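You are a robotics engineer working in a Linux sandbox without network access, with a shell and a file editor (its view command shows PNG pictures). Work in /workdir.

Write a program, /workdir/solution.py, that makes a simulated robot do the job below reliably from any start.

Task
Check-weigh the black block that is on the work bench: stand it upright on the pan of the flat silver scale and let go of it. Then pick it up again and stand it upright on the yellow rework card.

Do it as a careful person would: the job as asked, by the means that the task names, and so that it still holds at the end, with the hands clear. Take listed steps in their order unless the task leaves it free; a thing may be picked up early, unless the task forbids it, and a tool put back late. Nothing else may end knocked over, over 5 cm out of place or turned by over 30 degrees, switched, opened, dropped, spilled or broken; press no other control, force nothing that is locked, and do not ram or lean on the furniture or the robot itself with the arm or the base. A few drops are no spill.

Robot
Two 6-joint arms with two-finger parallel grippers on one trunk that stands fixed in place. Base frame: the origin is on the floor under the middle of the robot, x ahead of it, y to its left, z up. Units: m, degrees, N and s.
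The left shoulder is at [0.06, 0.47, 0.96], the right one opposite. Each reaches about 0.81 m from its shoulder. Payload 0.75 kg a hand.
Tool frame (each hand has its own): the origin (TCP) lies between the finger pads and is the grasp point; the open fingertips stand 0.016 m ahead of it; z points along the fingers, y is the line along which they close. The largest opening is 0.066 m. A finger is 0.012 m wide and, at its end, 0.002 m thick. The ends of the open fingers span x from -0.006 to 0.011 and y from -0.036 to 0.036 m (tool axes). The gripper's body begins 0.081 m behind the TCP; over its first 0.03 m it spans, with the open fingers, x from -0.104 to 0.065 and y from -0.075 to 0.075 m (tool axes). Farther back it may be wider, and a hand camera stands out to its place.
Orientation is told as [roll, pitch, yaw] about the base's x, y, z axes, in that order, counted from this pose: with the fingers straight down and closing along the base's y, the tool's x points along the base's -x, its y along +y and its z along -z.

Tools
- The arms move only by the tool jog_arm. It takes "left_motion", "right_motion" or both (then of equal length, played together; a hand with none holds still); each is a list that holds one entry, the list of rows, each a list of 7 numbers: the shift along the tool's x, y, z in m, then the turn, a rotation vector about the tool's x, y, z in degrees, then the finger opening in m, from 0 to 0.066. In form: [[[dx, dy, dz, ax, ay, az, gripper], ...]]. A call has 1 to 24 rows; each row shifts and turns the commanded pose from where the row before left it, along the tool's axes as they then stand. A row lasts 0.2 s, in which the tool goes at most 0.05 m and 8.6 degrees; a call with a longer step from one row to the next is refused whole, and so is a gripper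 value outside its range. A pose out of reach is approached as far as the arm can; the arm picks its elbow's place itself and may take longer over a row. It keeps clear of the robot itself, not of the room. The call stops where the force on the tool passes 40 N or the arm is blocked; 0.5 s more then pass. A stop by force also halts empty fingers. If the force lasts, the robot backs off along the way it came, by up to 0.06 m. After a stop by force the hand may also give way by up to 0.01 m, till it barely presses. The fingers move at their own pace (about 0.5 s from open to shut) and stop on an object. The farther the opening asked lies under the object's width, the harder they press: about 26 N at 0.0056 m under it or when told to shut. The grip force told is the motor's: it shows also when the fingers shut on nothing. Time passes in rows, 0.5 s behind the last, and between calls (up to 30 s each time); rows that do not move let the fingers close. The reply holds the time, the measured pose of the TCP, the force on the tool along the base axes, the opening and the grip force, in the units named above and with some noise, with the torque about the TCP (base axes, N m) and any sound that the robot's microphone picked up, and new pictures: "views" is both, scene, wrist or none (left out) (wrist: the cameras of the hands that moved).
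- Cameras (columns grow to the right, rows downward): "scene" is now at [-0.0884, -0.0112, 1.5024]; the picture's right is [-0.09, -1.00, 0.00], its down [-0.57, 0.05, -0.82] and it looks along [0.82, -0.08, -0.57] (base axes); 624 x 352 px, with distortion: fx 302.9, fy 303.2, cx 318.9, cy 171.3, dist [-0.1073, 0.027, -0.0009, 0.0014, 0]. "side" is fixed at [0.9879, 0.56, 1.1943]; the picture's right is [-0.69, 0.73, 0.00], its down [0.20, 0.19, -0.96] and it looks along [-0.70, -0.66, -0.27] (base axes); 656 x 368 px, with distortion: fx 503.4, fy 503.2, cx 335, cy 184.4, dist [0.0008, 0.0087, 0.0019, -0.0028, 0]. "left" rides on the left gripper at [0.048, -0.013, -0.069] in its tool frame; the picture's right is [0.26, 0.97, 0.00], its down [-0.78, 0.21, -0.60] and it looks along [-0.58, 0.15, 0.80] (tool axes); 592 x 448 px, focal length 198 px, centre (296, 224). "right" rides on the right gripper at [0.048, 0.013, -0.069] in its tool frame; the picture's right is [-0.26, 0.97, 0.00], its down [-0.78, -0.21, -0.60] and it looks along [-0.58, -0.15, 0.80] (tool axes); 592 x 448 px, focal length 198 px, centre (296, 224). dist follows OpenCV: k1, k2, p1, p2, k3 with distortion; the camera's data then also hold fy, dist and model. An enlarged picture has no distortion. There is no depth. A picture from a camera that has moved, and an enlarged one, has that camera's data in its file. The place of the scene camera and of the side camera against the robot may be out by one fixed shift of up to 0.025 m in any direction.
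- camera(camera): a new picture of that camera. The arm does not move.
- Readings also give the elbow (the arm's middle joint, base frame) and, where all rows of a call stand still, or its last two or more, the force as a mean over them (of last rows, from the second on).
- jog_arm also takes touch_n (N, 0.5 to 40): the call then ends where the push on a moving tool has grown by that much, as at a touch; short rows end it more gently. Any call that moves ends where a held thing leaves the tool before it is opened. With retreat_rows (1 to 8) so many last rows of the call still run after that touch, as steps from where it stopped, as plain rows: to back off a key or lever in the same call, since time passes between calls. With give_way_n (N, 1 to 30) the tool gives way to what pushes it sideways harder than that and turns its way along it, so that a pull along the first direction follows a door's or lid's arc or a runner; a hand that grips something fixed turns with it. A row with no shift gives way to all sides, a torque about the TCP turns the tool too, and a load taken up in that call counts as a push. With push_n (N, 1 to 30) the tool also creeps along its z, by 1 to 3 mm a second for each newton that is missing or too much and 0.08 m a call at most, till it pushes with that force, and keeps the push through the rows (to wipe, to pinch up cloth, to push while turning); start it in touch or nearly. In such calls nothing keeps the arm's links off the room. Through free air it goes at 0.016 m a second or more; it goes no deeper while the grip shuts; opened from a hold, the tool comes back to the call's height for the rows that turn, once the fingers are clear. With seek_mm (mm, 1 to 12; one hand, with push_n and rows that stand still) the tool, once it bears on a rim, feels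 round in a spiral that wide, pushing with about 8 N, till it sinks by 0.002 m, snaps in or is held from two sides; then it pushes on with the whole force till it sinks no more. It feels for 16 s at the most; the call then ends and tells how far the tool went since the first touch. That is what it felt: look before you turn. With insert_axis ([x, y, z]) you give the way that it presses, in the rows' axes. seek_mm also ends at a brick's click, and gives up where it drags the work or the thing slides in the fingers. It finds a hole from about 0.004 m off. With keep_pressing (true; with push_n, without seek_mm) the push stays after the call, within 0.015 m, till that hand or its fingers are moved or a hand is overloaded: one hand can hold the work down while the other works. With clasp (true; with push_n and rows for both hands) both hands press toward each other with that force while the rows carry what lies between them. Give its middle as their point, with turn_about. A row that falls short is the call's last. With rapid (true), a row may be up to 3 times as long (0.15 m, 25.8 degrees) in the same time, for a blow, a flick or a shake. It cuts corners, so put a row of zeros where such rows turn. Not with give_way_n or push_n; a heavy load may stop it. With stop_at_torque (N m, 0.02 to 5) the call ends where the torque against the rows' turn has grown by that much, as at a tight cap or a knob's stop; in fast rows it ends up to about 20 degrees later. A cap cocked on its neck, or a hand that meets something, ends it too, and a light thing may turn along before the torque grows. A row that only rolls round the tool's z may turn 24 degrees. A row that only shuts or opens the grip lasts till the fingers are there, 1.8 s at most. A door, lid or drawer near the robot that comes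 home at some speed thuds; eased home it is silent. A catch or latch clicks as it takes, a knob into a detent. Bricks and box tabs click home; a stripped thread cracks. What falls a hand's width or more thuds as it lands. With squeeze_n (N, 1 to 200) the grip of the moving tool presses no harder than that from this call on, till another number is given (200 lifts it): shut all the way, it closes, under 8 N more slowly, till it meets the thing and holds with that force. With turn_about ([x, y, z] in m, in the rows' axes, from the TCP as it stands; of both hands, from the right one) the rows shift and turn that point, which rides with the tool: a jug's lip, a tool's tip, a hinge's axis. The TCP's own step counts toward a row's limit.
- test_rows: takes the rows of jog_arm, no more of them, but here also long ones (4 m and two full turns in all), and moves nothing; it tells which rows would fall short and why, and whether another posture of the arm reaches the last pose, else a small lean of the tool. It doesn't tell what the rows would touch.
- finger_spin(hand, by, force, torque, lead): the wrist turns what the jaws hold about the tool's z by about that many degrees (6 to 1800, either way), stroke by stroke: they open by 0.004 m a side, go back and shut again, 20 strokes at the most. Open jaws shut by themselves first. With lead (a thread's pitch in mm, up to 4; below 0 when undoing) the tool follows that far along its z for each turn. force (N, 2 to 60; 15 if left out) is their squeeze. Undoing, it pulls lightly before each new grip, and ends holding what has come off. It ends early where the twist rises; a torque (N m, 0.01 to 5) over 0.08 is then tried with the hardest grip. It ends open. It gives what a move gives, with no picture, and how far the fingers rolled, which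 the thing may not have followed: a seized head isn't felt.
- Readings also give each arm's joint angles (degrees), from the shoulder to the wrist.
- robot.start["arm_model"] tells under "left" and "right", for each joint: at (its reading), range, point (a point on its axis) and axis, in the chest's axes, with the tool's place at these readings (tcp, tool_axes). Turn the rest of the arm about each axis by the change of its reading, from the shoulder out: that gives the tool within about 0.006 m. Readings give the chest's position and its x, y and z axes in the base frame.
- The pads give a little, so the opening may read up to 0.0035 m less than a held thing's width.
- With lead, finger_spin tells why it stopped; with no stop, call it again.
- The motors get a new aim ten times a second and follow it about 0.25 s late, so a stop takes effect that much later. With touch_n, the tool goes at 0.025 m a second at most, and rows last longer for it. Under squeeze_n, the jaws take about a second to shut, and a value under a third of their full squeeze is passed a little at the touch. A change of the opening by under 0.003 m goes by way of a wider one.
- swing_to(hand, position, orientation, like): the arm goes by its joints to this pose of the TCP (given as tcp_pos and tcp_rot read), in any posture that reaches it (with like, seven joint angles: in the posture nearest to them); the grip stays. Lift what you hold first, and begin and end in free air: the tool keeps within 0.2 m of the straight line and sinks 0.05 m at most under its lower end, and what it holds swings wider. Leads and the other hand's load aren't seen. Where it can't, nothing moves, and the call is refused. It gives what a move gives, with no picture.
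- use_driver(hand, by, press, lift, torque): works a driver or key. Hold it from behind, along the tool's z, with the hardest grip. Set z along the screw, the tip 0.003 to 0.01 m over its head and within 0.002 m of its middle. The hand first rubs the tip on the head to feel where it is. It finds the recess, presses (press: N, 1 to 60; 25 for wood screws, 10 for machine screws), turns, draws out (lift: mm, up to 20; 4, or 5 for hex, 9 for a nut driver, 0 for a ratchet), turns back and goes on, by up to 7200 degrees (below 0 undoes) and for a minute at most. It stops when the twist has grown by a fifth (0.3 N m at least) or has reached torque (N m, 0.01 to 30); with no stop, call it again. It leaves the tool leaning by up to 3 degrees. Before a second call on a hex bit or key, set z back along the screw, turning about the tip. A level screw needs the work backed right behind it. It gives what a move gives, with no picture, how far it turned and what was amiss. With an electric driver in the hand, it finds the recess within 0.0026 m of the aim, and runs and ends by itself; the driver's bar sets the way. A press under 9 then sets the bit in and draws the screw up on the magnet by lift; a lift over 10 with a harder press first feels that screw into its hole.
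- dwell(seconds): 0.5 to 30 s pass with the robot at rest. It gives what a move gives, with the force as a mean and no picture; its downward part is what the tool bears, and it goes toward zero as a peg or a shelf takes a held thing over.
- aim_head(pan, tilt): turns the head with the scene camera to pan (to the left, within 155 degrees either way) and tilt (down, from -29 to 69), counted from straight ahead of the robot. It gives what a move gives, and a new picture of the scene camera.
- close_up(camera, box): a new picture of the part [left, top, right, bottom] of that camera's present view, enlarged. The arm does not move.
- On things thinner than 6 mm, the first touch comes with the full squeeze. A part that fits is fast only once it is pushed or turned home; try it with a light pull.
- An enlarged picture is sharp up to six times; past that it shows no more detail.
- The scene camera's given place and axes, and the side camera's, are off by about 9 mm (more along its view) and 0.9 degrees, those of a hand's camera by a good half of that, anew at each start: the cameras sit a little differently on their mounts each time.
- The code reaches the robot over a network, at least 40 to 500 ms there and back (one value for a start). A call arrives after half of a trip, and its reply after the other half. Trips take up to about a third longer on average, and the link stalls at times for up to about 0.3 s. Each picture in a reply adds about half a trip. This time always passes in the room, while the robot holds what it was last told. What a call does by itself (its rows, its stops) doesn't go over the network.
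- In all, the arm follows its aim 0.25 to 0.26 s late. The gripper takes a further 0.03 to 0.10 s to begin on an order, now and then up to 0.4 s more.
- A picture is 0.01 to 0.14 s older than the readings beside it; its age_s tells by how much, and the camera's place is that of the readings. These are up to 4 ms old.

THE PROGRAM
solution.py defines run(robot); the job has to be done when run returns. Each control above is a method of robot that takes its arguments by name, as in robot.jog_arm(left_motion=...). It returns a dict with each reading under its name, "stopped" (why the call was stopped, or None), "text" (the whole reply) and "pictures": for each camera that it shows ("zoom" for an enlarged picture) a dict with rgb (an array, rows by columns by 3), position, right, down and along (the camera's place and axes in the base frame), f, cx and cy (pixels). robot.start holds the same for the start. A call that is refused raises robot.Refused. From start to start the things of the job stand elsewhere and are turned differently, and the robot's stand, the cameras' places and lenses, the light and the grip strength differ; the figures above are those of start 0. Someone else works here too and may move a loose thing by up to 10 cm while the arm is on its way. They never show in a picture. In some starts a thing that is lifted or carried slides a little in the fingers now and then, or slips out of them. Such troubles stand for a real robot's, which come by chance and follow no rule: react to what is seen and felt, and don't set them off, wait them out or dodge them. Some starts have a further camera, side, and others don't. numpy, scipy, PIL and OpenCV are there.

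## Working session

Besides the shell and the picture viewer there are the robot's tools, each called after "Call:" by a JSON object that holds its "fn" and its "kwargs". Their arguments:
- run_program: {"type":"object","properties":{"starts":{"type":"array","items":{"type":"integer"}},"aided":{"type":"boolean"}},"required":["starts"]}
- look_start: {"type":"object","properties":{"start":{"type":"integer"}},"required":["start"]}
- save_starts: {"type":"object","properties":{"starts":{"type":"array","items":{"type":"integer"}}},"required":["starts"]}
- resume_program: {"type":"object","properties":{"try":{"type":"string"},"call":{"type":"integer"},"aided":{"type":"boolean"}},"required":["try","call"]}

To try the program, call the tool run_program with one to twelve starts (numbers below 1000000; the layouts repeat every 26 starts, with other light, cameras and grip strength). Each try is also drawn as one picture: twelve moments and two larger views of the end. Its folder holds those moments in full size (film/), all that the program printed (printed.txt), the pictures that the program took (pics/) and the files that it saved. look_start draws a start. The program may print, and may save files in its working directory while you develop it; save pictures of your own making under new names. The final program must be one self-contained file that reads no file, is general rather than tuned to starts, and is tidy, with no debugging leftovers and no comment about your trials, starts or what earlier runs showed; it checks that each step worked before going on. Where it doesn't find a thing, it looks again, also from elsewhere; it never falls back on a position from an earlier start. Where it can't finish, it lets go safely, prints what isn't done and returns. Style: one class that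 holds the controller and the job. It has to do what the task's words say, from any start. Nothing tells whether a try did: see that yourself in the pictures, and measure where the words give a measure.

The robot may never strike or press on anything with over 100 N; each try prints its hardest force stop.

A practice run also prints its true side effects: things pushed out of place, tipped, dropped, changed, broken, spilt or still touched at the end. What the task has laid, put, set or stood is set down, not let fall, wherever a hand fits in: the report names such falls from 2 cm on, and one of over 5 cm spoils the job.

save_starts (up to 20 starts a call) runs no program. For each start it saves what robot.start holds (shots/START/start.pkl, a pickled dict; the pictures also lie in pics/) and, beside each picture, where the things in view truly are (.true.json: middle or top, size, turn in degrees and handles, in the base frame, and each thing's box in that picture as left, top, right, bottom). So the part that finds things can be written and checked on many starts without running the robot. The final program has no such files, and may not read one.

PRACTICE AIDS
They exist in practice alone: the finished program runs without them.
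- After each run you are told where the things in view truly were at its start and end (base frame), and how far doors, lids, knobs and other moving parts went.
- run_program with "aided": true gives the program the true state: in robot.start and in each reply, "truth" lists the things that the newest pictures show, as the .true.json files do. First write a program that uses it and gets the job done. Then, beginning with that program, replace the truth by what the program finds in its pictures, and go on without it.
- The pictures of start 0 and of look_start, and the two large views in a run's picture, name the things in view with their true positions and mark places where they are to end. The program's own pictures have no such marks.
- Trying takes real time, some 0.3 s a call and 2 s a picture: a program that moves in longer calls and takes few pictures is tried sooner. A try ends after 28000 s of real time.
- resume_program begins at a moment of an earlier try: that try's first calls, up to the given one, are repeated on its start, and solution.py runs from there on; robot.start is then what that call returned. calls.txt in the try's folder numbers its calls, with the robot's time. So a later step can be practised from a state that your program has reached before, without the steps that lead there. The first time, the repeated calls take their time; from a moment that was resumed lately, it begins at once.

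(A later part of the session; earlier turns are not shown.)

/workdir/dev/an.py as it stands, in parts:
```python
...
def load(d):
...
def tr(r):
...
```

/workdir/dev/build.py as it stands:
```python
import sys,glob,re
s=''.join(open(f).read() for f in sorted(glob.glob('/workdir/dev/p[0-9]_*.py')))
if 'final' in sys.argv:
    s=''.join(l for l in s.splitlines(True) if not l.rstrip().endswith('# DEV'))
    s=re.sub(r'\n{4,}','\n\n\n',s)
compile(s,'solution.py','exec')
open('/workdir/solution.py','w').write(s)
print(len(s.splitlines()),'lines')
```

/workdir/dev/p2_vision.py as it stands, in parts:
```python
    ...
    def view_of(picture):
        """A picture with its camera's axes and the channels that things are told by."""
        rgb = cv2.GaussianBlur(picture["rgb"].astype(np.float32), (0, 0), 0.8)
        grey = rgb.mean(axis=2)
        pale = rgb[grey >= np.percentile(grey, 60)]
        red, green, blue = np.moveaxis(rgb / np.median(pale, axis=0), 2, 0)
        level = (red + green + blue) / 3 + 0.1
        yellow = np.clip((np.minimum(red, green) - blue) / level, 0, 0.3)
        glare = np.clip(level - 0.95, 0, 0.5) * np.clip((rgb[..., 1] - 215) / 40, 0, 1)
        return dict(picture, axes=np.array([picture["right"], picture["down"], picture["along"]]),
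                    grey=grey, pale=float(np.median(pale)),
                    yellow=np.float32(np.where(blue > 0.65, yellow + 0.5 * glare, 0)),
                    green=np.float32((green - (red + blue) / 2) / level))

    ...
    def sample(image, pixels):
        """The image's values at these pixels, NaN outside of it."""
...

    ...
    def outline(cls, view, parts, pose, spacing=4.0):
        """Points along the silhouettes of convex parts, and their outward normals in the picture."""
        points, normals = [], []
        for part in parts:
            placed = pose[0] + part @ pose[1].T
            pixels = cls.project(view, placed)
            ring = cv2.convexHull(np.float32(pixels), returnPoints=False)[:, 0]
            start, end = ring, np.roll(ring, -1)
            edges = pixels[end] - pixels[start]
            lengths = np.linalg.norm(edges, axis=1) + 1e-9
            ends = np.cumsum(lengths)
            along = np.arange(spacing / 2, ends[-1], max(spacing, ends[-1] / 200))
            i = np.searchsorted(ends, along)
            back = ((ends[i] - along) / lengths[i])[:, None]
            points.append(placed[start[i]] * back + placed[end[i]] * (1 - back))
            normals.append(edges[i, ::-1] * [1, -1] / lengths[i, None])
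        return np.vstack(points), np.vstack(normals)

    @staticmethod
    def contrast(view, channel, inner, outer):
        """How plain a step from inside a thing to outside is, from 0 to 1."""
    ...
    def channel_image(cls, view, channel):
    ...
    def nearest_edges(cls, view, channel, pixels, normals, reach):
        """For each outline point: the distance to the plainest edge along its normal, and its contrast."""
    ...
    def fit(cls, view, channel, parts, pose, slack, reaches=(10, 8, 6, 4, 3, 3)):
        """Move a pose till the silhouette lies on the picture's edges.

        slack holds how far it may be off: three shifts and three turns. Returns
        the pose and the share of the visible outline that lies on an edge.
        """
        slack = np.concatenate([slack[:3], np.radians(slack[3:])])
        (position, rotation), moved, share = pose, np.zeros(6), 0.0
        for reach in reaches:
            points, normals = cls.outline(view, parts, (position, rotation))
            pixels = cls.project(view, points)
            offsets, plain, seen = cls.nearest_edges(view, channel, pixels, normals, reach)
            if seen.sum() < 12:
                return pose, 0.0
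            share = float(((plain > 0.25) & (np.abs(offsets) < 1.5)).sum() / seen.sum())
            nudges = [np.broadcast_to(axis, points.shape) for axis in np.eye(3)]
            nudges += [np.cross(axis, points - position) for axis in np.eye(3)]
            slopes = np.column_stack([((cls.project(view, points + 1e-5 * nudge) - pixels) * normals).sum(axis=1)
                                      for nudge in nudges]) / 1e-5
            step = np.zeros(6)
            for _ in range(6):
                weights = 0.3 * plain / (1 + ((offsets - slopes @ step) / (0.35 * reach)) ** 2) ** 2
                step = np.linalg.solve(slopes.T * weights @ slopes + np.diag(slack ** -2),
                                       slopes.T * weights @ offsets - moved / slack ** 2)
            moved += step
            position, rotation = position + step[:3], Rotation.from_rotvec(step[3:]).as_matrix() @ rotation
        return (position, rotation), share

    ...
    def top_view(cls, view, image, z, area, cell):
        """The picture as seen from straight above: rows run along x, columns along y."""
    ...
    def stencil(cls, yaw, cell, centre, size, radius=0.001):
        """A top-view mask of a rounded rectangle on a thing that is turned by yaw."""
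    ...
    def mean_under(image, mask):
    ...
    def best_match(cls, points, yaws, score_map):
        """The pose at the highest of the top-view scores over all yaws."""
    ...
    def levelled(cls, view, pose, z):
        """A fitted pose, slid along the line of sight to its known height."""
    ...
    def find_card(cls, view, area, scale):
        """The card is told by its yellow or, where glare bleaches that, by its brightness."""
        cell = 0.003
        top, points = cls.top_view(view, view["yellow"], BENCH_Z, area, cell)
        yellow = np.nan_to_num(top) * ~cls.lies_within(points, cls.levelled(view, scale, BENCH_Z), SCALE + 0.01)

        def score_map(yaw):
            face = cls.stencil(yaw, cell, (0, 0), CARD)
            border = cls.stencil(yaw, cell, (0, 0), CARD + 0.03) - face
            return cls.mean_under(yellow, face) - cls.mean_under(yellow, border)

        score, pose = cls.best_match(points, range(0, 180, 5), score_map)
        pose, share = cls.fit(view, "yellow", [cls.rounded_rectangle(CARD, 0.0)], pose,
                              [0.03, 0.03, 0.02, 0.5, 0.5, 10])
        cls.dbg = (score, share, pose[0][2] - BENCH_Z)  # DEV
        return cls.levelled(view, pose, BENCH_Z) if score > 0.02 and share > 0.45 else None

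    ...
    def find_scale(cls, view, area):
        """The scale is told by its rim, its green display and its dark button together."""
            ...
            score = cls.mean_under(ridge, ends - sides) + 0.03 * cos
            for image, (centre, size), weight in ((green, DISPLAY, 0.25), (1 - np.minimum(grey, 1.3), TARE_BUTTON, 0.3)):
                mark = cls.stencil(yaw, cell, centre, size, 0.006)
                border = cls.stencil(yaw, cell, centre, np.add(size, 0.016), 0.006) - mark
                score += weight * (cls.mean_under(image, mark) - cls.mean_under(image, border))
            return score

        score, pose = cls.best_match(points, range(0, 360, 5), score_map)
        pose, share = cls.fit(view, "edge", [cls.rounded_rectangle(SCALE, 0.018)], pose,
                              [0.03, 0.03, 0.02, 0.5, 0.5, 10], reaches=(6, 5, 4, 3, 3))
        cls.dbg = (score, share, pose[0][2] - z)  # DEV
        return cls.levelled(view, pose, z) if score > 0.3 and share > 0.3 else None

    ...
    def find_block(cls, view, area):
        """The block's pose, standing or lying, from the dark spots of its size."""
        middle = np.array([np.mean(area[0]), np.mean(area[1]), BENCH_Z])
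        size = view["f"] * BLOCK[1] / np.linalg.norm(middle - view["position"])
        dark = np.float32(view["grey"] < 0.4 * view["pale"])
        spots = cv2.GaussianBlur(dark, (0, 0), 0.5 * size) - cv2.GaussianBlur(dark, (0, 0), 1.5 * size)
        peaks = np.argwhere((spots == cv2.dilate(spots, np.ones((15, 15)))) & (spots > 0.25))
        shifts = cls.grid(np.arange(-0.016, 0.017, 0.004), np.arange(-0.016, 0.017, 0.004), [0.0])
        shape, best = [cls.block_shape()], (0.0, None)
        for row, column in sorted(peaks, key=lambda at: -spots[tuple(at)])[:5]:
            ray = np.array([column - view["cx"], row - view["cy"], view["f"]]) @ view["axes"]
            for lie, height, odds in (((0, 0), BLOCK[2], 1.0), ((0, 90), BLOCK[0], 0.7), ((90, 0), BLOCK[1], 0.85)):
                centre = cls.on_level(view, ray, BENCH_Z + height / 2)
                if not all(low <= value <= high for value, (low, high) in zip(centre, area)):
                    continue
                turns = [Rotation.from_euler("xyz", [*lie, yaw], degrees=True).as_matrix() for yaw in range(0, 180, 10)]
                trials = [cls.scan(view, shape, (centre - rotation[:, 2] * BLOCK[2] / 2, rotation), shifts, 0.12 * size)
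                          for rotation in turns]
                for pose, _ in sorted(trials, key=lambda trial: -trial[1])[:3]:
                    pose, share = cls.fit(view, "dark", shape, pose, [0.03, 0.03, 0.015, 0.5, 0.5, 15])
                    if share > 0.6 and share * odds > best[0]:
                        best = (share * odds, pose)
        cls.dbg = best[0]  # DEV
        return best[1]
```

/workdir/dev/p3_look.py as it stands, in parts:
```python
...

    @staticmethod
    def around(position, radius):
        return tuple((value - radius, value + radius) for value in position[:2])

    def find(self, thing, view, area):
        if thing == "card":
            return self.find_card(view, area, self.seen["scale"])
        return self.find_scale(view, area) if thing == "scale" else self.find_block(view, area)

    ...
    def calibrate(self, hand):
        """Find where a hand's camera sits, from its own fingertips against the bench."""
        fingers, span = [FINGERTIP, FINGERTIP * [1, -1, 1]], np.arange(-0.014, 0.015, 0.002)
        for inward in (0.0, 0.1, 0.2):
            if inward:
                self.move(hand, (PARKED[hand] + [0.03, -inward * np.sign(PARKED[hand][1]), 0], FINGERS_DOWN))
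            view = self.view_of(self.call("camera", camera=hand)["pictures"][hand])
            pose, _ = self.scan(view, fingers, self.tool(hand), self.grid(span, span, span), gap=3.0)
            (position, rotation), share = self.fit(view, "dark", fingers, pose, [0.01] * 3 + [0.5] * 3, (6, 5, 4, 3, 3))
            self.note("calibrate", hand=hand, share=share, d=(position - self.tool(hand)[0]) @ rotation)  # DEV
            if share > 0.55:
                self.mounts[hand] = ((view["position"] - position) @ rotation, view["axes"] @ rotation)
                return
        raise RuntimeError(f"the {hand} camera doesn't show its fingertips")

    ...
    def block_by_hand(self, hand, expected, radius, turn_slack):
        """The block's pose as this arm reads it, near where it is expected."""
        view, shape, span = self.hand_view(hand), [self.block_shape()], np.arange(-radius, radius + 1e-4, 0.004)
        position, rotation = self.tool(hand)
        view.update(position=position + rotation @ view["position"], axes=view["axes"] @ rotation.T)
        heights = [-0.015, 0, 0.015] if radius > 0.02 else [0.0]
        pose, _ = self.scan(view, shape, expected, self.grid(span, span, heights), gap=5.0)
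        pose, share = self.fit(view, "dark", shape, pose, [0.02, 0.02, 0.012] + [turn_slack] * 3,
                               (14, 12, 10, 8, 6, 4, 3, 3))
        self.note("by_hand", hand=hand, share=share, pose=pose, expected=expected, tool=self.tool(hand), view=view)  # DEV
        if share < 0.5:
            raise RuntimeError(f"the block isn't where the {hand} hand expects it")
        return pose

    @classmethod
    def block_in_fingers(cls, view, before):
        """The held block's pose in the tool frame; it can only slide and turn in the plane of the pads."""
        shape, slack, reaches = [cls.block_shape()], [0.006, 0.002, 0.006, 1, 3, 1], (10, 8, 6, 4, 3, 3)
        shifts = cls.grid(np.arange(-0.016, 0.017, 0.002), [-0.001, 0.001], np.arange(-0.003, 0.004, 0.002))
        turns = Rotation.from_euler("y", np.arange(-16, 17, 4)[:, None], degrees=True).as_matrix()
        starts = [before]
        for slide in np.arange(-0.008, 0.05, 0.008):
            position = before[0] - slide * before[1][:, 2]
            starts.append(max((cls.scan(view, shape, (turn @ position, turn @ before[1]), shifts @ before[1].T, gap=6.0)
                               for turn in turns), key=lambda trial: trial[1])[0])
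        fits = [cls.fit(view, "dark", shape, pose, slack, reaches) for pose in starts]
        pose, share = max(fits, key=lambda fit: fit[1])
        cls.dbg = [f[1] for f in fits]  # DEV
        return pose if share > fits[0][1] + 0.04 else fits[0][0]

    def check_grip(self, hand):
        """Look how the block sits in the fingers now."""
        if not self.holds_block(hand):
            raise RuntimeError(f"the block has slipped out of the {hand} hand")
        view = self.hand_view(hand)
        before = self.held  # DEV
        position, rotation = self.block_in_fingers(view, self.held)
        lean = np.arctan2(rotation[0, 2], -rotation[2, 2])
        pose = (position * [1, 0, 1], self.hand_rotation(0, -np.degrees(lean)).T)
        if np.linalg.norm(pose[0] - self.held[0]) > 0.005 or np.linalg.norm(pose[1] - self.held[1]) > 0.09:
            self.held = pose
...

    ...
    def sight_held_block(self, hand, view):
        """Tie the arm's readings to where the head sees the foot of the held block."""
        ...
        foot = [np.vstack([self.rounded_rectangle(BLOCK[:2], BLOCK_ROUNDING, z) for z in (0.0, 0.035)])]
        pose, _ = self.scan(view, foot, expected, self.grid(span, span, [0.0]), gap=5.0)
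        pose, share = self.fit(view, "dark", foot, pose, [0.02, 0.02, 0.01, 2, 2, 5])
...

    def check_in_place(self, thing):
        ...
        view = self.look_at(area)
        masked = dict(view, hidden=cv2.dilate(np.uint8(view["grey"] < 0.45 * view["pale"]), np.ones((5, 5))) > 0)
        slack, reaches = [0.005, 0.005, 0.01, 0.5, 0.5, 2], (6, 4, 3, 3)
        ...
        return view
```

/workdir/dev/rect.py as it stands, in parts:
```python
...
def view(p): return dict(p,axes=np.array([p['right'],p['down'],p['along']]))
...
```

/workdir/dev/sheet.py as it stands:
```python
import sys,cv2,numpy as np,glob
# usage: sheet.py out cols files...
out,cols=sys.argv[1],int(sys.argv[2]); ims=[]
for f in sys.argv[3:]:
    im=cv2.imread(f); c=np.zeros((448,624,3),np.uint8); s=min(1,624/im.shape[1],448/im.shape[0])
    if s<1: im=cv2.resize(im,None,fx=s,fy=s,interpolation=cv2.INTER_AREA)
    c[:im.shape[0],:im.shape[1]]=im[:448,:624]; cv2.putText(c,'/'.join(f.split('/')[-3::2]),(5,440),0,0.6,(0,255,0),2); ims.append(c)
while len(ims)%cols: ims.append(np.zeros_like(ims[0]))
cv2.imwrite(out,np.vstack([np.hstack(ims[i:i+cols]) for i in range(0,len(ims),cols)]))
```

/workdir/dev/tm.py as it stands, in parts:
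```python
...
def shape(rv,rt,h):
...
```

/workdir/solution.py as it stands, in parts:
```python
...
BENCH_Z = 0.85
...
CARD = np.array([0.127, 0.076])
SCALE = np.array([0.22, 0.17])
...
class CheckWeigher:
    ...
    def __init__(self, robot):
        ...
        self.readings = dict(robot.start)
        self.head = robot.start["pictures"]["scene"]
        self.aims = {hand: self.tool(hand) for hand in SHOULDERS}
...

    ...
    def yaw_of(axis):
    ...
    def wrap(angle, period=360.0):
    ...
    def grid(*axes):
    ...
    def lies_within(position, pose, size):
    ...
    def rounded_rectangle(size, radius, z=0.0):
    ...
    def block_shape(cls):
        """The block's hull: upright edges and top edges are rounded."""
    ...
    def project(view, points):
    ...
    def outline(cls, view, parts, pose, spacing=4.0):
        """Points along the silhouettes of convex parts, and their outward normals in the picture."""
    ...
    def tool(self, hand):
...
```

```bash
cd /workdir && python3 dev/an.py 2 runs/008_start8 | grep -B9 -A4 -m1 STOP | cut -c1-190;  python3 dev/an.py 0 runs/008_start8 runs/008_start7 | grep -v 'STOP\|force on' | cut -c1-230 | sed 's/\[0\.[0-9]*\(, [01]\.[0-9]*\)\{8\}\]//'
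```

```text
87 in_hand  [0.76, 0.46, 0.76, 0.37, 0.37, 0.63, 0.66, 0.66, 0.65] tcp in block [ 0.7  0.3 45.1] rot [-0.3  0.   0.3] tool [0.51, 0.087, 0.927] B [0.513, 0.086, 0.923] 52.0 t1 foot 24
88 jog_arm right 2 [0.5093, 0.0866, 0.9283] [3.0, -51.1, 47.9] 0.0355 [-8.1, -9.8, -6.1] []
89 in_hand  [0.77, 0.42, 0.7, 0.38, 0.38, 0.63, 0.66, 0.66, 0.65] tcp in block [ 0.7  0.3 45.1] rot [-0.3  0.1  0.3] tool [0.509, 0.087, 0.928] B [0.512, 0.085, 0.924] 52.0 t1 foot 25
90 jog_arm right 2 [0.5102, 0.088, 0.9301] [3.1, -51.9, 47.8] 0.0355 [14.1, 17.0, -5.9] []
91 in_hand  [0.76, 0.46, 0.71, 0.37, 0.63, 0.63, 0.65, 0.67, 0.66] tcp in block [ 0.7  0.3 45.1] rot [-0.2  0.2  0.2] tool [0.51, 0.088, 0.93] B [0.513, 0.087, 0.925] 52.0 t1 foot 27
92 jog_arm right 1 [0.5103, 0.0886, 0.9301] [3.4, -52.3, 47.7] 0.0355 [20.3, 24.9, -4.6] []
93 in_hand  [0.73, 0.43, 0.73, 0.36, 0.63, 0.63, 0.66, 0.66, 0.65] tcp in block [ 0.7  0.3 45.1] rot [-0.2  0.3  0.2] tool [0.51, 0.089, 0.93] B [0.512, 0.087, 0.923] 52.0 t1 foot 24
94 jog_arm right 1 [0.5091, 0.087, 0.9232] [3.2, -52.3, 48.0] 0.0355 [22.6, 29.9, -7.8] []
95 in_hand  [0.71, 0.42, 0.69, 0.38, 0.65, 0.65, 0.68, 0.67, 0.68] tcp in block [ 0.9  0.2 45.3] rot [-0.2  0.1  0.3] tool [0.509, 0.087, 0.923] B [0.512, 0.086, 0.918] 52.0 t0 foot 20
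96 STOP stopped in row 2 (right hand): the force on the tool passed its limit at 40 N (the readings are from after the stop); the commanded pose is now the measured one
96 jog_arm right 4 [0.5113, 0.0814, 0.9211] [3.1, -52.2, 48.0] 0.0355 [-1.7, -4.2, -0.3] []
96 trouble {'text': 'the right arm was stopped (stopped in row 2 (right hand): the force on the tool passed its limit at 40 N (the readings are from after the stop); the commanded pose is no
97 jog_arm right 2 [0.5076, 0.0886, 0.936] [3.2, -52.2, 48.1] 0.0355 [-17.1, -23.0, -4.4] []
98 in_hand  [0.84, 0.58, 0.84, 0.84, 0.48, 0.62, 0.65, 0.66, 0.66] tcp in block [ 0.7  0.3 45.1] rot [-0.2  0.2  0.2] tool [0.508, 0.089, 0.936] B [0.51, 0.087, 0.931] 52.0 t0 foot 33
== runs/008_start8
12 plan {'name': 'pan', 'cost': inf, 'reach': 0.57} ['left', 10, 39.81, -180, None] B [0.312, -0.071, 0.898] 39.0 t0
12 plan {'name': 'pan', 'cost': 2.215, 'reach': 0.585} ['right', 50, 39.81, 50, None] B [0.312, -0.071, 0.898] 39.0 t0
26 gripped right [33.9 -0.  27.8] B [0.312, -0.071, 0.898] 39.0 t0
63 released {'goal': 'pan'}  B [0.512, 0.086, 0.916] 52.0 t0
73 plan {'name': 'card', 'cost': inf, 'reach': 0.57} ['left', 10, 55.14, -180, None] B [0.512, 0.086, 0.916] 52.0 t0
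73 plan {'name': 'card', 'cost': 1.769, 'reach': 0.585} ['right', 50, 55.14, 60, None] B [0.512, 0.086, 0.916] 52.0 t0
84 gripped right [35.4 -0.  28.1] B [0.513, 0.086, 0.916] 52.0 t0
116 plan {'name': 'card', 'cost': inf, 'reach': 0.57} ['left', 10, 54.98, -180, None] B [0.514, 0.087, 0.916] 53.0 t0
116 plan {'name': 'card', 'cost': 1.66, 'reach': 0.585} ['right', 50, 54.98, 60, None] B [0.514, 0.087, 0.916] 53.0 t0
125 gripped right [37.   0.  27.2] B [0.515, 0.087, 0.916] 53.0 t0
128 in_hand CHG  tcp in block [ 2.9 -0.2 84.6] rot [-0.9 -0.9 -0. ] tool [0.512, 0.089, 0.925] B [0.513, 0.086, 0.919] 53.0 t2 foot 20
133 in_hand CHG  tcp in block [ 2.9 -0.1 92.2] rot [-0.9 -0.2 -0. ] tool [0.512, 0.088, 0.948] B [0.514, 0.084, 0.943] 53.0 t3 foot 43
136 in_hand CHG  tcp in block [ 2.8 -0.  81.7] rot [-0.8  0.  -0. ] tool [0.512, 0.087, 0.95] B [0.513, 0.084, 0.945] 53.0 t4 foot 45
143 plan {'name': 'card', 'cost': 1.358, 'reach': 0.57} ['right', 50, 54.2, 60, None] B [0.506, 0.074, 0.916] 52.0 t0
152 gripped right [36.9  0.  26.8] B [0.507, 0.073, 0.916] 51.0 t0
155 in_hand CHG  tcp in block [ 2.7 -0.2 83.2] rot [-1.1 -1.3  0. ] tool [0.503, 0.075, 0.924] B [0.505, 0.073, 0.92] 52.0 t2 foot 21
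171 plan {'name': 'card', 'cost': 0.773, 'reach': 0.57} ['right', 45, 55.95, 55, None] B [0.488, 0.051, 0.916] 54.0 t0
180 gripped right [34.4 -0.  29.5] B [0.488, 0.051, 0.916] 54.0 t0
183 in_hand CHG  tcp in block [ 3.4  0.3 76.5] rot [-0.8 -1.1  0. ] tool [0.486, 0.052, 0.922] B [0.487, 0.05, 0.917] 54.0 t2 foot 18
185 in_hand CHG  tcp in block [-0.5 -1.  83.5] rot [-0.  -1.1 -0.1] tool [0.488, 0.054, 0.947] B [0.491, 0.054, 0.916] 51.0 t0 foot 18
191 trouble {'text': 'the block has slid in the right hand'}  B [0.487, 0.047, 0.93] 51.0 t1
218 plan {'name': 'card', 'cost': 0.813, 'reach': 0.57} ['right', 45, 54.47, 55, None] B [0.489, 0.054, 0.916] 53.0 t0
227 gripped right [33.4 -0.  28.9] B [0.49, 0.054, 0.916] 52.0 t0
268 released {'goal': 'card'}  B [0.593, -0.091, 0.898] 58.0 t0
== runs/008_start7
11 plan {'name': 'pan', 'cost': 0.175, 'reach': 0.57} ['left', 30, 269.39, -25, None] B [0.436, 0.174, 0.898] 89.0 t0
21 gripped left [24.7  0.  35.6] B [0.435, 0.174, 0.898] 89.0 t0
24 in_hand CHG  tcp in block [ 5.2  0.1 57.6] rot [ 1.9 -0.3  0.6] tool [0.432, 0.175, 0.911] B [0.43, 0.179, 0.898] 91.0 t0 foot 0
43 in_hand CHG  tcp in block [ 5.5  0.5 64.2] rot [ 2.  -0.2  0.1] tool [0.593, 0.224, 0.938] B [0.589, 0.223, 0.927] 155.0 t4 foot 27
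45 in_hand CHG  tcp in block [ 5.5  0.6 59. ] rot [ 1.4  1.  -0.2] tool [0.59, 0.225, 0.936] B [0.586, 0.224, 0.926] 155.0 t3 foot 26
47 in_hand CHG  tcp in block [ 5.5  0.4 64.1] rot [ 1.8 -0.8  0.2] tool [0.593, 0.223, 0.94] B [0.589, 0.222, 0.929] 155.0 t4 foot 29
49 in_hand CHG  tcp in block [ 5.5  0.6 59.1] rot [ 1.6  0.3 -0.2] tool [0.59, 0.224, 0.946] B [0.586, 0.223, 0.936] 155.0 t4 foot 35
67 released {'goal': 'pan'}  B [0.591, 0.221, 0.916] 154.0 t0
77 plan {'name': 'card', 'cost': 1.667, 'reach': 0.57} ['left', 30, 328.68, -90, [0.4, 0.06, 0.85]] B [0.591, 0.221, 0.916] 154.0 t0
86 gripped left [23.4  0.  37.8] B [0.591, 0.22, 0.916] 154.0 t0
126 released {'goal': 'spot'}  B [0.409, 0.049, 0.898] 90.0 t0
135 plan {'name': 'card', 'cost': 1.345, 'reach': 0.57} ['right', 40, 90.0, 75, None] B [0.409, 0.049, 0.898] 90.0 t0
147 gripped right [31.9 -0.  36.4] B [0.411, 0.049, 0.898] 89.0 t0
160 in_hand CHG  tcp in block [-3.7  6.6 89. ] rot [ 1.   2.2 -1.2] tool [0.467, 0.001, 0.929] B [0.463, 0.003, 0.898] 85.0 t0 foot 0
164 in_hand CHG  tcp in block [ 0.4  2.2 76.7] rot [ 0.1 -0.9  0.6] tool [0.469, -0.006, 0.958] B [0.466, -0.002, 0.929] 84.0 t2 foot 30
164 trouble {'text': 'the block has slid in the right hand'}  B [0.466, -0.002, 0.929] 84.0 t2
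189 plan {'name': 'card', 'cost': 1.067, 'reach': 0.57} ['right', 40, 83.41, 80, None] B [0.467, 0.005, 0.898] 83.0 t0
197 trouble {'text': "the block isn't where the right hand expects it"}  B [0.467, 0.005, 0.898] 83.0 t0
206 plan {'name': 'card', 'cost': 1.065, 'reach': 0.57} ['right', 40, 83.39, 80, None] B [0.467, 0.005, 0.898] 83.0 t0
215 gripped right [29.5 -0.  29.3] B [0.467, 0.005, 0.898] 83.0 t0
244 released {'goal': 'card'}  B [0.552, -0.092, 0.898] 80.0 t0Traceback (most recent call last):
  File "/workdir/dev/an.py", line 43, in <module>
    for d in sys.argv[2:]: show(d,v)
                           ~~~~^^^^^
  File "/workdir/dev/an.py", line 31, in show
    if verbose or a['changed']: print(k,n,'CHG' if a['changed'] else '',np.round(a['dbg'],2).tolist(),'tcp in block',g,'rot',rot,'tool',a['tool'][0].round(3).tolist(),B,'foot %.0f'%(b['foot_top_z'][0]*1000-850) if b else '')
                                ~~~~~^^^^^^^^^^^^^^^^^^^^^^^^^^^^^^^^^^^^^^^^^^^^^^^^^^^^^^^^^^^^^^^^^^^^^^^^^^^^^^^^^^^^^^^^^^^^^^^^^^^^^^^^^^^^^^^^^^^^^^^^^^^^^^^^^^^^^^^^^^^^^^^^^^^^^^^^^^^^^^^^^^^^^^^^^^^^^^^^^^^^^^^^^^^
BrokenPipeError: [Errno 32] Broken pipe
```

```bash
cd /workdir && cat > dev/ov.py <<'E'
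# overlay fits: ov.py out.png run:call ...
import sys,numpy as np,cv2
sys.path.insert(0,'/workdir'); sys.path.insert(0,'/workdir/dev')
from an import *
from solution import *
C=CheckWeigher; ims=[]; cache={}
for spec in sys.argv[2:]:
    d,call=spec.split(':'); call=int(call)
    L=cache.setdefault(d,None) or load('runs/'+d); cache[d]=L; k=0; im=None
    for n,a,r in L:
        if not n.startswith('note'):
            if n!='start': k+=1
            if k>call: break
            if k==call: im=np.uint8(255*(list(r['pictures'].values())[0]['rgb'][...,::-1]/255.)**0.65).copy()
        elif k==call and 'view' in a:
            pose=a['raw'] if n=='note:held' else a['pose']
            for q in C.project(a['view'],C.outline(a['view'],[C.block_shape()],pose,8)[0]): cv2.circle(im,tuple(int(x) for x in q),1,(0,255,0),-1)
    c=np.zeros((448,624,3),np.uint8); c[:im.shape[0],:im.shape[1]]=im[:448,:624]; cv2.putText(c,spec,(5,440),0,0.6,(0,255,255),2); ims.append(cv2.resize(c,None,fx=.8,fy=.8,interpolation=cv2.INTER_AREA))
while len(ims)%3: ims.append(ims[0]*0)
cv2.imwrite(sys.argv[1],np.vstack([np.hstack(ims[i:i+3]) for i in range(0,len(ims),3)]))
E
python3 dev/an.py 1 runs/008_start7 | sed -n '/^215/,$p' | grep -v 'lower' | cut -c1-220 | sed 's/\[0\.[0-9]*\(, [01]\.[0-9]*\)\{8\}\]//' | tail -12; python3 dev/ov.py dev/s.png 008_start5:81 008_start7:197 008_start8:128 008_start7:160 008_start2:89 008_start7:$(python3 dev/an.py 1 runs/008_start7 | grep ' held ' | tail -1 | cut -d' ' -f1)
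```

```text
224 in_hand   tcp in block [ 2.8  0.9 40.5] rot [0.5 1.3 0.2] tool [0.492, -0.017, 0.914] B [0.487, -0.016, 0.917] 82.0 t0 foot 19
226 in_hand   tcp in block [ 2.8  0.9 40.5] rot [0.5 1.3 0.2] tool [0.512, -0.044, 0.914] B [0.507, -0.043, 0.916] 82.0 t0 foot 18
228 in_hand   tcp in block [ 2.9  0.9 40.3] rot [0.6 1.4 0. ] tool [0.529, -0.071, 0.916] B [0.525, -0.07, 0.918] 81.0 t0 foot 20
230 in_hand   tcp in block [ 2.9  0.9 40.3] rot [0.6 1.5 0. ] tool [0.552, -0.09, 0.936] B [0.548, -0.089, 0.938] 81.0 t1 foot 39
232 in_hand   tcp in block [ 2.9  0.9 40.3] rot [0.6 1.4 0. ] tool [0.554, -0.092, 0.925] B [0.549, -0.091, 0.926] 81.0 t1 foot 28
234 in_hand   tcp in block [ 2.8  0.9 40.5] rot [0.5 1.3 0.1] tool [0.552, -0.092, 0.909] B [0.548, -0.092, 0.91] 81.0 t1 foot 12
235 stays card sh 0.48 [0. 0. 0.] False
235 held sh 0.55 corr [-1.6  4.   0. ] rawdz -5 B [0.548, -0.092, 0.91] 81.0 t1
244 released {'goal': 'card'}  B [0.552, -0.092, 0.898] 80.0 t0
251 locate scale [0.573, 0.24, 0.868] 0 up 1.00 [0.75, 0.88, -0.02]
252 locate block [0.55, -0.077, 0.85] 80 up 1.00 1.0
253 locate card [0.541, -0.053, 0.85] 101 up 1.00 [0.14, 0.71, -0.01]
```

View /workdir/dev/s.png

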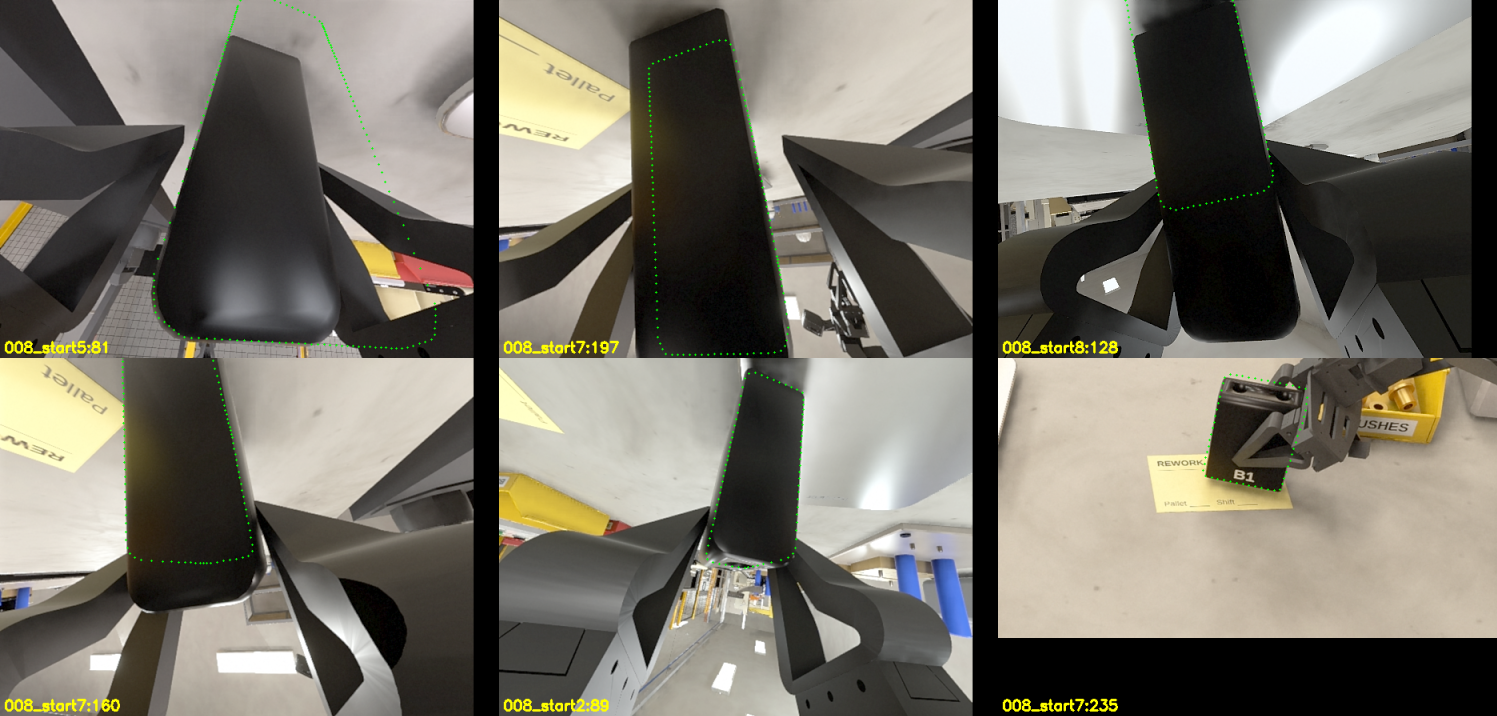

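```bash
cd /workdir && python3 dev/an.py 1 runs/008_start7 | grep 'locate card' | cut -c1-200; python3 - <<'E'
def sub(f,a,b):
    s=open(f).read(); assert s.count(a)==1,(f,a,s.count(a)); open(f,'w').write(s.replace(a,b))
V='dev/p2_vision.py'
s=open(V).read()
a=s.index('    @classmethod\n    def scan('); b=s.index('    @classmethod\n    def nearest_edges(')
s=s[:a]+'''    @classmethod
    def scan(cls, view, parts, pose, shifts, blur):
        """The shifted pose whose silhouette best frames something dark, to within blur, and its score.

        The score is the length of outline, in pixels, that has dark inside and light outside,
        less the length that has light inside.
        """
        image = cls.channel_image(view, "dark")
        points, normals, lengths = cls.outline(view, parts, pose, spacing=6.0)
        gaps = np.maximum(blur * view["f"] / np.maximum((points - view["position"]) @ view["axes"][2], 0.02), 3.0)
        pixels, offsets = cls.project(view, points + shifts[:, None]), gaps[:, None] * normals
        inner, outer = cls.sample(image, pixels - offsets), cls.sample(image, pixels + offsets)
        scores = (np.nan_to_num(cls.contrast(view, "dark", inner, outer)) - (inner > 0.7 * view["pale"])) @ lengths
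        best = int(np.argmax(scores))
        return (pose[0] + shifts[best], pose[1]), float(scores[best])

    @classmethod
    def best_fit(cls, view, shape, starts, slack, reaches):
        """Fit from several starts; the first one wins unless another explains more of the picture."""
        fits = [cls.fit(view, "dark", shape, pose, slack, reaches) for pose in starts]
        scores = np.array([cls.scan(view, shape, pose, np.zeros((1, 3)), 0.0)[1] for pose, _ in fits])
        scores[0] += 0.04 * abs(scores[0])
        cls.dbg = scores.round()  # DEV
        return fits[int(np.argmax(scores))]

'''+s[b:]
open(V,'w').write(s)
sub(V,'''        """Points along the silhouettes of convex parts, and their outward normals in the picture."""
        points, normals = [], []''','''        """Points along the silhouettes of convex parts; their outward normals and spacing in the picture."""
        points, normals, spacings = [], [], []''')
sub(V,'''            along = np.arange(spacing / 2, ends[-1], max(spacing, ends[-1] / 200))
''','''            step = max(spacing, ends[-1] / 200)
            along = np.arange(step / 2, ends[-1], step)
''')
sub(V,'''        return np.vstack(points), np.vstack(normals)
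''','''            spacings.append(np.full(len(i), step))
        return np.vstack(points), np.vstack(normals), np.concatenate(spacings)
''')
sub(V,'points, normals = cls.outline(view, parts, (position, rotation))','points, normals, _ = cls.outline(view, parts, (position, rotation))')
sub(V,'shifts, 0.12 * size)','shifts, 0.004)')
L='dev/p3_look.py'
sub(L,'self.grid(span, span, span), gap=3.0)','self.grid(span, span, span), 0.0012)')
sub(L,'''        pose, _ = self.scan(view, shape, expected, self.grid(span, span, heights), gap=5.0)
        pose, share = self.fit(view, "dark", shape, pose, [0.02, 0.02, 0.012] + [turn_slack] * 3,
                               (14, 12, 10, 8, 6, 4, 3, 3))
''','''        rough, _ = self.scan(view, shape, expected, self.grid(span, span, heights), 0.004)
        fine, _ = self.scan(view, shape, rough, self.grid(*[np.arange(-0.004, 0.005, 0.002)] * 3), 0.0015)
        pose, share = self.best_fit(view, shape, [expected, rough, fine], [0.02, 0.02, 0.012] + [turn_slack] * 3,
                                    (14, 12, 10, 8, 6, 4, 3, 3))
''')
sub(L,'shifts @ before[1].T, gap=6.0)','shifts @ before[1].T, 0.0015)')
s=open(L).read()
a=s.index('        fits = [cls.fit(view, "dark", shape, pose, slack'); b=s.index('    def check_grip(')
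s=s[:a]+'        return cls.best_fit(view, shape, starts, slack, reaches)[0]\n\n'+s[b:]
open(L,'w').write(s)
sub(L,'self.grid(span, span, [0.0]), gap=5.0)','self.grid(span, span, [0.0]), 0.003)')
E
python3 dev/build.py
cat > dev/ti.py <<'E'
# replay hand-camera fits with the current code
import sys,time,numpy as np,cv2
sys.path.insert(0,'/workdir'); sys.path.insert(0,'/workdir/dev')
from an import *
from solution import *
from multiprocessing import Pool
C=CheckWeigher
class Fake:
    def __init__(s,start): s.start=start
    def camera(s,camera): return s.reply
def one(d):
    L=load(d); f=Fake(L[0][2]); c=C(f); T={}; k=0; out=[d]; row=[]; ap=[]
    for i,(n,a,r) in enumerate(L):
        if not n.startswith('note'):
            c.readings.update(r); k+=n!='start'
            for x in tr(r): T[x['name']]=x
        if n=='camera': f.reply=r; cam=a['camera']
        if n=='note:calibrate': c.calibrate(cam); ap.append('cal %.2f'%C.log[-1][1]['share'])
        if n=='note:by_hand':
            dist=np.linalg.norm(a['expected'][0]+[0,0,.045]-a['tool'][0]); first=not any(m[0]=='note:by_hand' for m in L[i-4:i])
            try: c.block_by_hand(cam,a['expected'],0.064 if first else 0.012,4 if first else 3 if dist>0.06 else .7)
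            except RuntimeError: pass
            e=C.log[-1][1]; j=np.linalg.norm(e['pose'][0]-a['pose'][0])
            if e['share']<0.7 or j>0.003: ap.append(f"{k}: {a['share']:.2f}->{e['share']:.2f} d{dist*1000:.0f} j{np.linalg.norm(e['pose'][0]-a['expected'][0])*1000:.0f}")
        if n=='note:gripped':
            c.held=a['held']; z0=c.tool(a['hand'])[0][2]-T['black block']['centre'][2]; h0=(-c.held[0]@c.held[1])[2]; row.append('\n  |')
        if n=='note:in_hand':
            c.openings[cam]=0; c.check_grip(cam); h=(-c.held[0]@c.held[1])[2]
            t=(c.tool(cam)[0][2]-T['black block']['centre'][2]-z0)*1000; m=(h-h0)*1000
            row.append(f"{m:.0f}/{t:.0f}"+(f"!{k}" if abs(m-t)>8 else ''))
    return ' '.join(out+['\n ']+[x+';' for x in ap]+row)
if __name__=='__main__':
    with Pool(4) as p:
        for o in p.imap(one,sys.argv[1:]): print(o)
E
nproc; time python3 dev/ti.py runs/008_start?
```

```text
11 locate card [0.54, -0.053, 0.85] 101 up 1.00 [0.25, 1.0, -0.02]
76 locate card [0.54, -0.053, 0.85] 101 up 1.00 [0.25, 1.0, -0.02]
135 locate card [0.54, -0.053, 0.85] 100 up 1.00 [0.25, 1.0, -0.01]
189 locate card [0.545, -0.079, 0.85] 100 up 1.00 [0.2, 0.53, -0.01]
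206 locate card [0.545, -0.079, 0.85] 100 up 1.00 [0.21, 0.54, -0.01]
253 locate card [0.541, -0.053, 0.85] 101 up 1.00 [0.14, 0.71, -0.01]
905 lines
2
runs/008_start2 
  cal 0.62; 
  | 0/-0 0/-1 0/1 0/0 0/1 0/1 0/1 0/1 0/1 0/1 0/1 0/1 0/1 0/1 
  | 0/0 0/0 0/-0 0/1 49/37!89 49/38!91 41/37 41/36 41/37 41/37 
  | 0/-0 0/1 0/0 0/1 8/7 8/8 8/8 8/7 8/8
runs/008_start5 
  cal 0.66; cal 0.64; 81: 0.36->0.76 d2 j4; 98: 0.48->0.73 d2 j3; 115: 0.44->0.73 d1 j3; 132: 0.46->0.81 d1 j4; 151: 0.35->0.76 d2 j4; 168: 0.39->0.74 d1 j4; 185: 0.39->0.69 d2 j4; 202: 0.38->0.75 d3 j4; 219: 0.38->0.74 d2 j4; 238: 0.38->0.75 d1 j4; 
  | 0/-1 0/-0 0/-0 0/-2 6/4 6/2 21/30!39 21/31!41 21/30!43 21/30!45 21/30!47 21/31!49 
  | 0/0 18/17 41/39 53/55 53/56 53/55 53/55
runs/008_start7 
  cal 0.64; cal 0.57; 197: 0.37->0.90 d3 j3; 
  | 14/15 14/14 14/14 14/14 14/13 14/14 14/13 14/12 14/12 14/12 14/11 14/12 14/11 
  | 0/-0 0/-0 0/-1 0/-0 0/1 0/1 0/1 0/3 0/2 0/2 0/2 0/2 0/3 0/3 
  | 0/1 0/-0 0/-1 0/0 0/-0 25/27 25/27 25/26 25/27 25/27 25/28 
  | 0/-1 21/0!220 21/0!222 2/0 -1/1 -1/1 -1/1 -1/1 -1/2
runs/008_start8 
  cal 0.64; 
  | 0/3 0/2 0/4 0/5 0/7 0/11!39 0/11!41 0/12!43 0/12!45 0/12!47 0/12!49 0/11!52 
  | 0/-0 0/-0 0/0 0/2 0/1 0/0 
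  | 0/0 0/-1 0/-0 0/-0 
  | 0/-1 0/-0 0/-1 0/-1 
  | 0/0 38/26!185 38/35 38/34 38/35 38/34 
  | 0/-0 0/-0 0/0 0/0 0/1 0/-0 0/-0 0/0 0/-0 0/-0 0/-1 0/-2 0/-1 0/-2
real	0m42.345s
user	0m59.934s
sys	0m2.951s
```

```bash
cd /workdir && python3 - <<'E'
def sub(f,a,b):
    s=open(f).read(); assert s.count(a)==1,(f,a,s.count(a)); open(f,'w').write(s.replace(a,b))
V='dev/p2_vision.py'
sub(V,'''        yellow = np.clip((np.minimum(red, green) - blue) / level, 0, 0.3)
''','''        yellow = (np.minimum(red, green) - blue) / level
''')
sub(V,'np.where(blue > 0.65, yellow + 0.5 * glare, 0)','np.where((yellow < 0.5) & (blue > 0.4), np.clip(yellow, 0, 0.3) + 0.5 * glare, 0)')
sub(V,'''    @staticmethod
    def project(''','''    @staticmethod
    def without_dark(view):
        """The view with the arms and the block masked, for things that they may hide in part."""
        dark = cv2.morphologyEx(np.uint8(view["grey"] < 0.45 * view["pale"]), cv2.MORPH_OPEN, np.ones((5, 5)))
        return dict(view, hidden=cv2.dilate(dark, np.ones((7, 7))) > 0)

    @staticmethod
    def project(''')
s=open(V).read()
a=s.index('        cell = 0.003\n        top, points = cls.top_view(view, view["yellow"]'); b=s.index('        score, pose = cls.best_match(points, range(0, 180, 5)')
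s=s[:a]+'''        cell, view = 0.003, cls.without_dark(view)
        top, points = cls.top_view(view, -cls.channel_image(view, "yellow"), BENCH_Z, area, cell)
        yellow = np.nan_to_num(top) * ~cls.lies_within(points, cls.levelled(view, scale, BENCH_Z), SCALE + 0.01)
        visible = np.float32(np.isfinite(top))

        def score_map(yaw):
            face = cls.stencil(yaw, cell, (0, 0), CARD)
            border = cls.stencil(yaw, cell, (0, 0), CARD + 0.03) - face
            inside = cls.mean_under(yellow, face) / (cls.mean_under(visible, face) + 0.1)
            return inside - 1.5 * cls.mean_under(yellow, border)

'''+s[b:]
open(V,'w').write(s)
sub(V,'''        pose, share = cls.fit(view, "edge", [cls.rounded_rectangle(SCALE, 0.018)], pose,''','''        pose, share = cls.fit(cls.without_dark(view), "edge", [cls.rounded_rectangle(SCALE, 0.018)], pose,''')
sub('dev/p3_look.py','''dict(view, hidden=cv2.dilate(np.uint8(view["grey"] < 0.45 * view["pale"]), np.ones((5, 5))) > 0)''','self.without_dark(view)')
s=open('dev/ti.py').read()
s=s.replace('''            row.append(f"{m:.0f}''','''            if abs(m-t)>8:
                e=C.log[-1][1]; v=e['view']; im=np.uint8(255*(f.reply['pictures'][cam]['rgb'][...,::-1]/255.)**0.6).copy()
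                for q in C.project(v,C.outline(v,[C.block_shape()],e['pose'],8)[0]): cv2.circle(im,tuple(int(x) for x in q),1,(0,255,0),-1)
                cv2.putText(im,str(e['dbg']),(5,20),0,0.5,(0,0,255),1); cv2.imwrite(f'dev/o_{d[5:]}_{k}.png',im)
            row.append(f"{m:.0f}''')
open('dev/ti.py','w').write(s)
E
python3 dev/build.py
cat > dev/tl.py <<'E'
# replay head-camera finders: error against truth (less the start's head offset)
import sys,numpy as np
sys.path.insert(0,'/workdir'); sys.path.insert(0,'/workdir/dev')
from an import *
from solution import *
from multiprocessing import Pool
C=CheckWeigher
N={'card':'rework card','scale':'parts scale','block':'black block'}
def one(d):
    L=load(d); T={}; sc=None; out={t:[] for t in N}; k=0
    for n,a,r in L:
        if not n.startswith('note'):
            k+=n!='start'
            for x in tr(r): T[x['name']]=x
        if n=='close_up': pic=r['pictures']['zoom']
        if n in('note:locate','note:stays'):
            t=a['thing']; v=C.view_of(pic); area=C.around(a['pose'][0],0.16)
            if n=='note:locate' and t=='scale': sc=a['pose']
            p=C.find_card(v,area,sc) if t=='card' else C.find_scale(v,area) if t=='scale' else C.find_block(v,area)
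            tag='' if n=='note:locate' else 'h'
            if p is None: out[t].append(f'{tag}NONE{k}'); continue
            if t=='block': p=C.levelled(v,p,T[N[t]]['foot_top_z'][0])
            e=(p[0]-T[N[t]]['centre'])[:2]*1000; y=C.wrap(C.yaw_of(p[1][:,0])-T[N[t]]['yaw']-90*(t=='scale'),180)
            out[t].append(f"{tag}({e[0]:.0f},{e[1]:.0f},{y:.0f}"+('' if p[1][2,2]>.9 else ' LYING')+')')
    return d+''.join(f'\n  {t}: '+' '.join(dict.fromkeys(o)) for t,o in out.items())
if __name__=='__main__':
    with Pool(2) as p:
        for o in p.imap(one,sys.argv[1:]): print(o)
E
python3 dev/tl.py runs/008_start{2,7,8} runs/007_start{2,3,4,6}; python3 dev/tc.py runs/007_start1;  rm -f dev/o_*; python3 dev/ti.py runs/008_start{2,5,7} >/dev/null; python3 dev/sheet.py dev/s.png 3 dev/o_008_start2_89.png dev/o_008_start5_39.png dev/o_008_start7_220.png
```

```text
913 lines
runs/008_start2
  card: (-2,5,1) (-2,5,0) h(-3,5,0) (-2,5,-1)
  scale: (-4,-1,0) h(-4,-1,0) h(-1,-3,-0)
  block: (-0,3,-0) (-5,0,-2) (-4,3,-2) (-3,6,-1)
runs/008_start7
  card: (-3,15,1) (-3,15,0) (-3,16,0) h(-3,14,0) (-3,14,0)
  scale: (-10,6,0) h(2,10,2) h(-3,10,0) h(-4,7,-1) (-3,10,0)
  block: (0,10,0) (-7,9,-5) (1,12,0) (-1,13,0) (-2,15,-0)
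runs/008_start8
  card: (33,-8,-0) h(33,-8,-0)
  scale: (33,-5,-0) h(33,-5,-0) h(32,-5,-0)
  block: (28,-7,1) (31,-6,3) (31,-5,2) (32,-6,2) (31,-6,2) (33,-8,-0)
runs/007_start2
  card: (-2,5,0)
  scale: (-4,-1,0) (-4,-0,0)
  block: (-0,3,-0) (-2,4,3)
runs/007_start3
  card: (-1,-6,0)
  scale: (-12,-14,-0) h(-7,-11,-0)
  block: (-1,-7,1)
runs/007_start4
  card: (28,-9,0) h(28,-9,1) (28,-9,1)
  scale: (24,-7,0) h(24,-8,0) (24,-8,0) (25,-7,0)
  block: (24,-8,-1) (23,-8,-2) (26,-9,0) (28,-9,1)
runs/007_start6
  card: (-2,22,1) (-1,22,1) h(-2,21,1)
  scale: (-9,16,1) h(-9,11,0) h(-9,11,1)
  block: (-0,15,2) (-11,16,-2) (-3,16,2) (-2,22,3)
007_start1 [0.04, 0.0] NONE | [0.04, 0.0] NONE | [0.04, 0.0] NONE | [0.04, 0.97] [  8. -22.] -1 | [0.03, 0.53] [  72. -227.] 43
```

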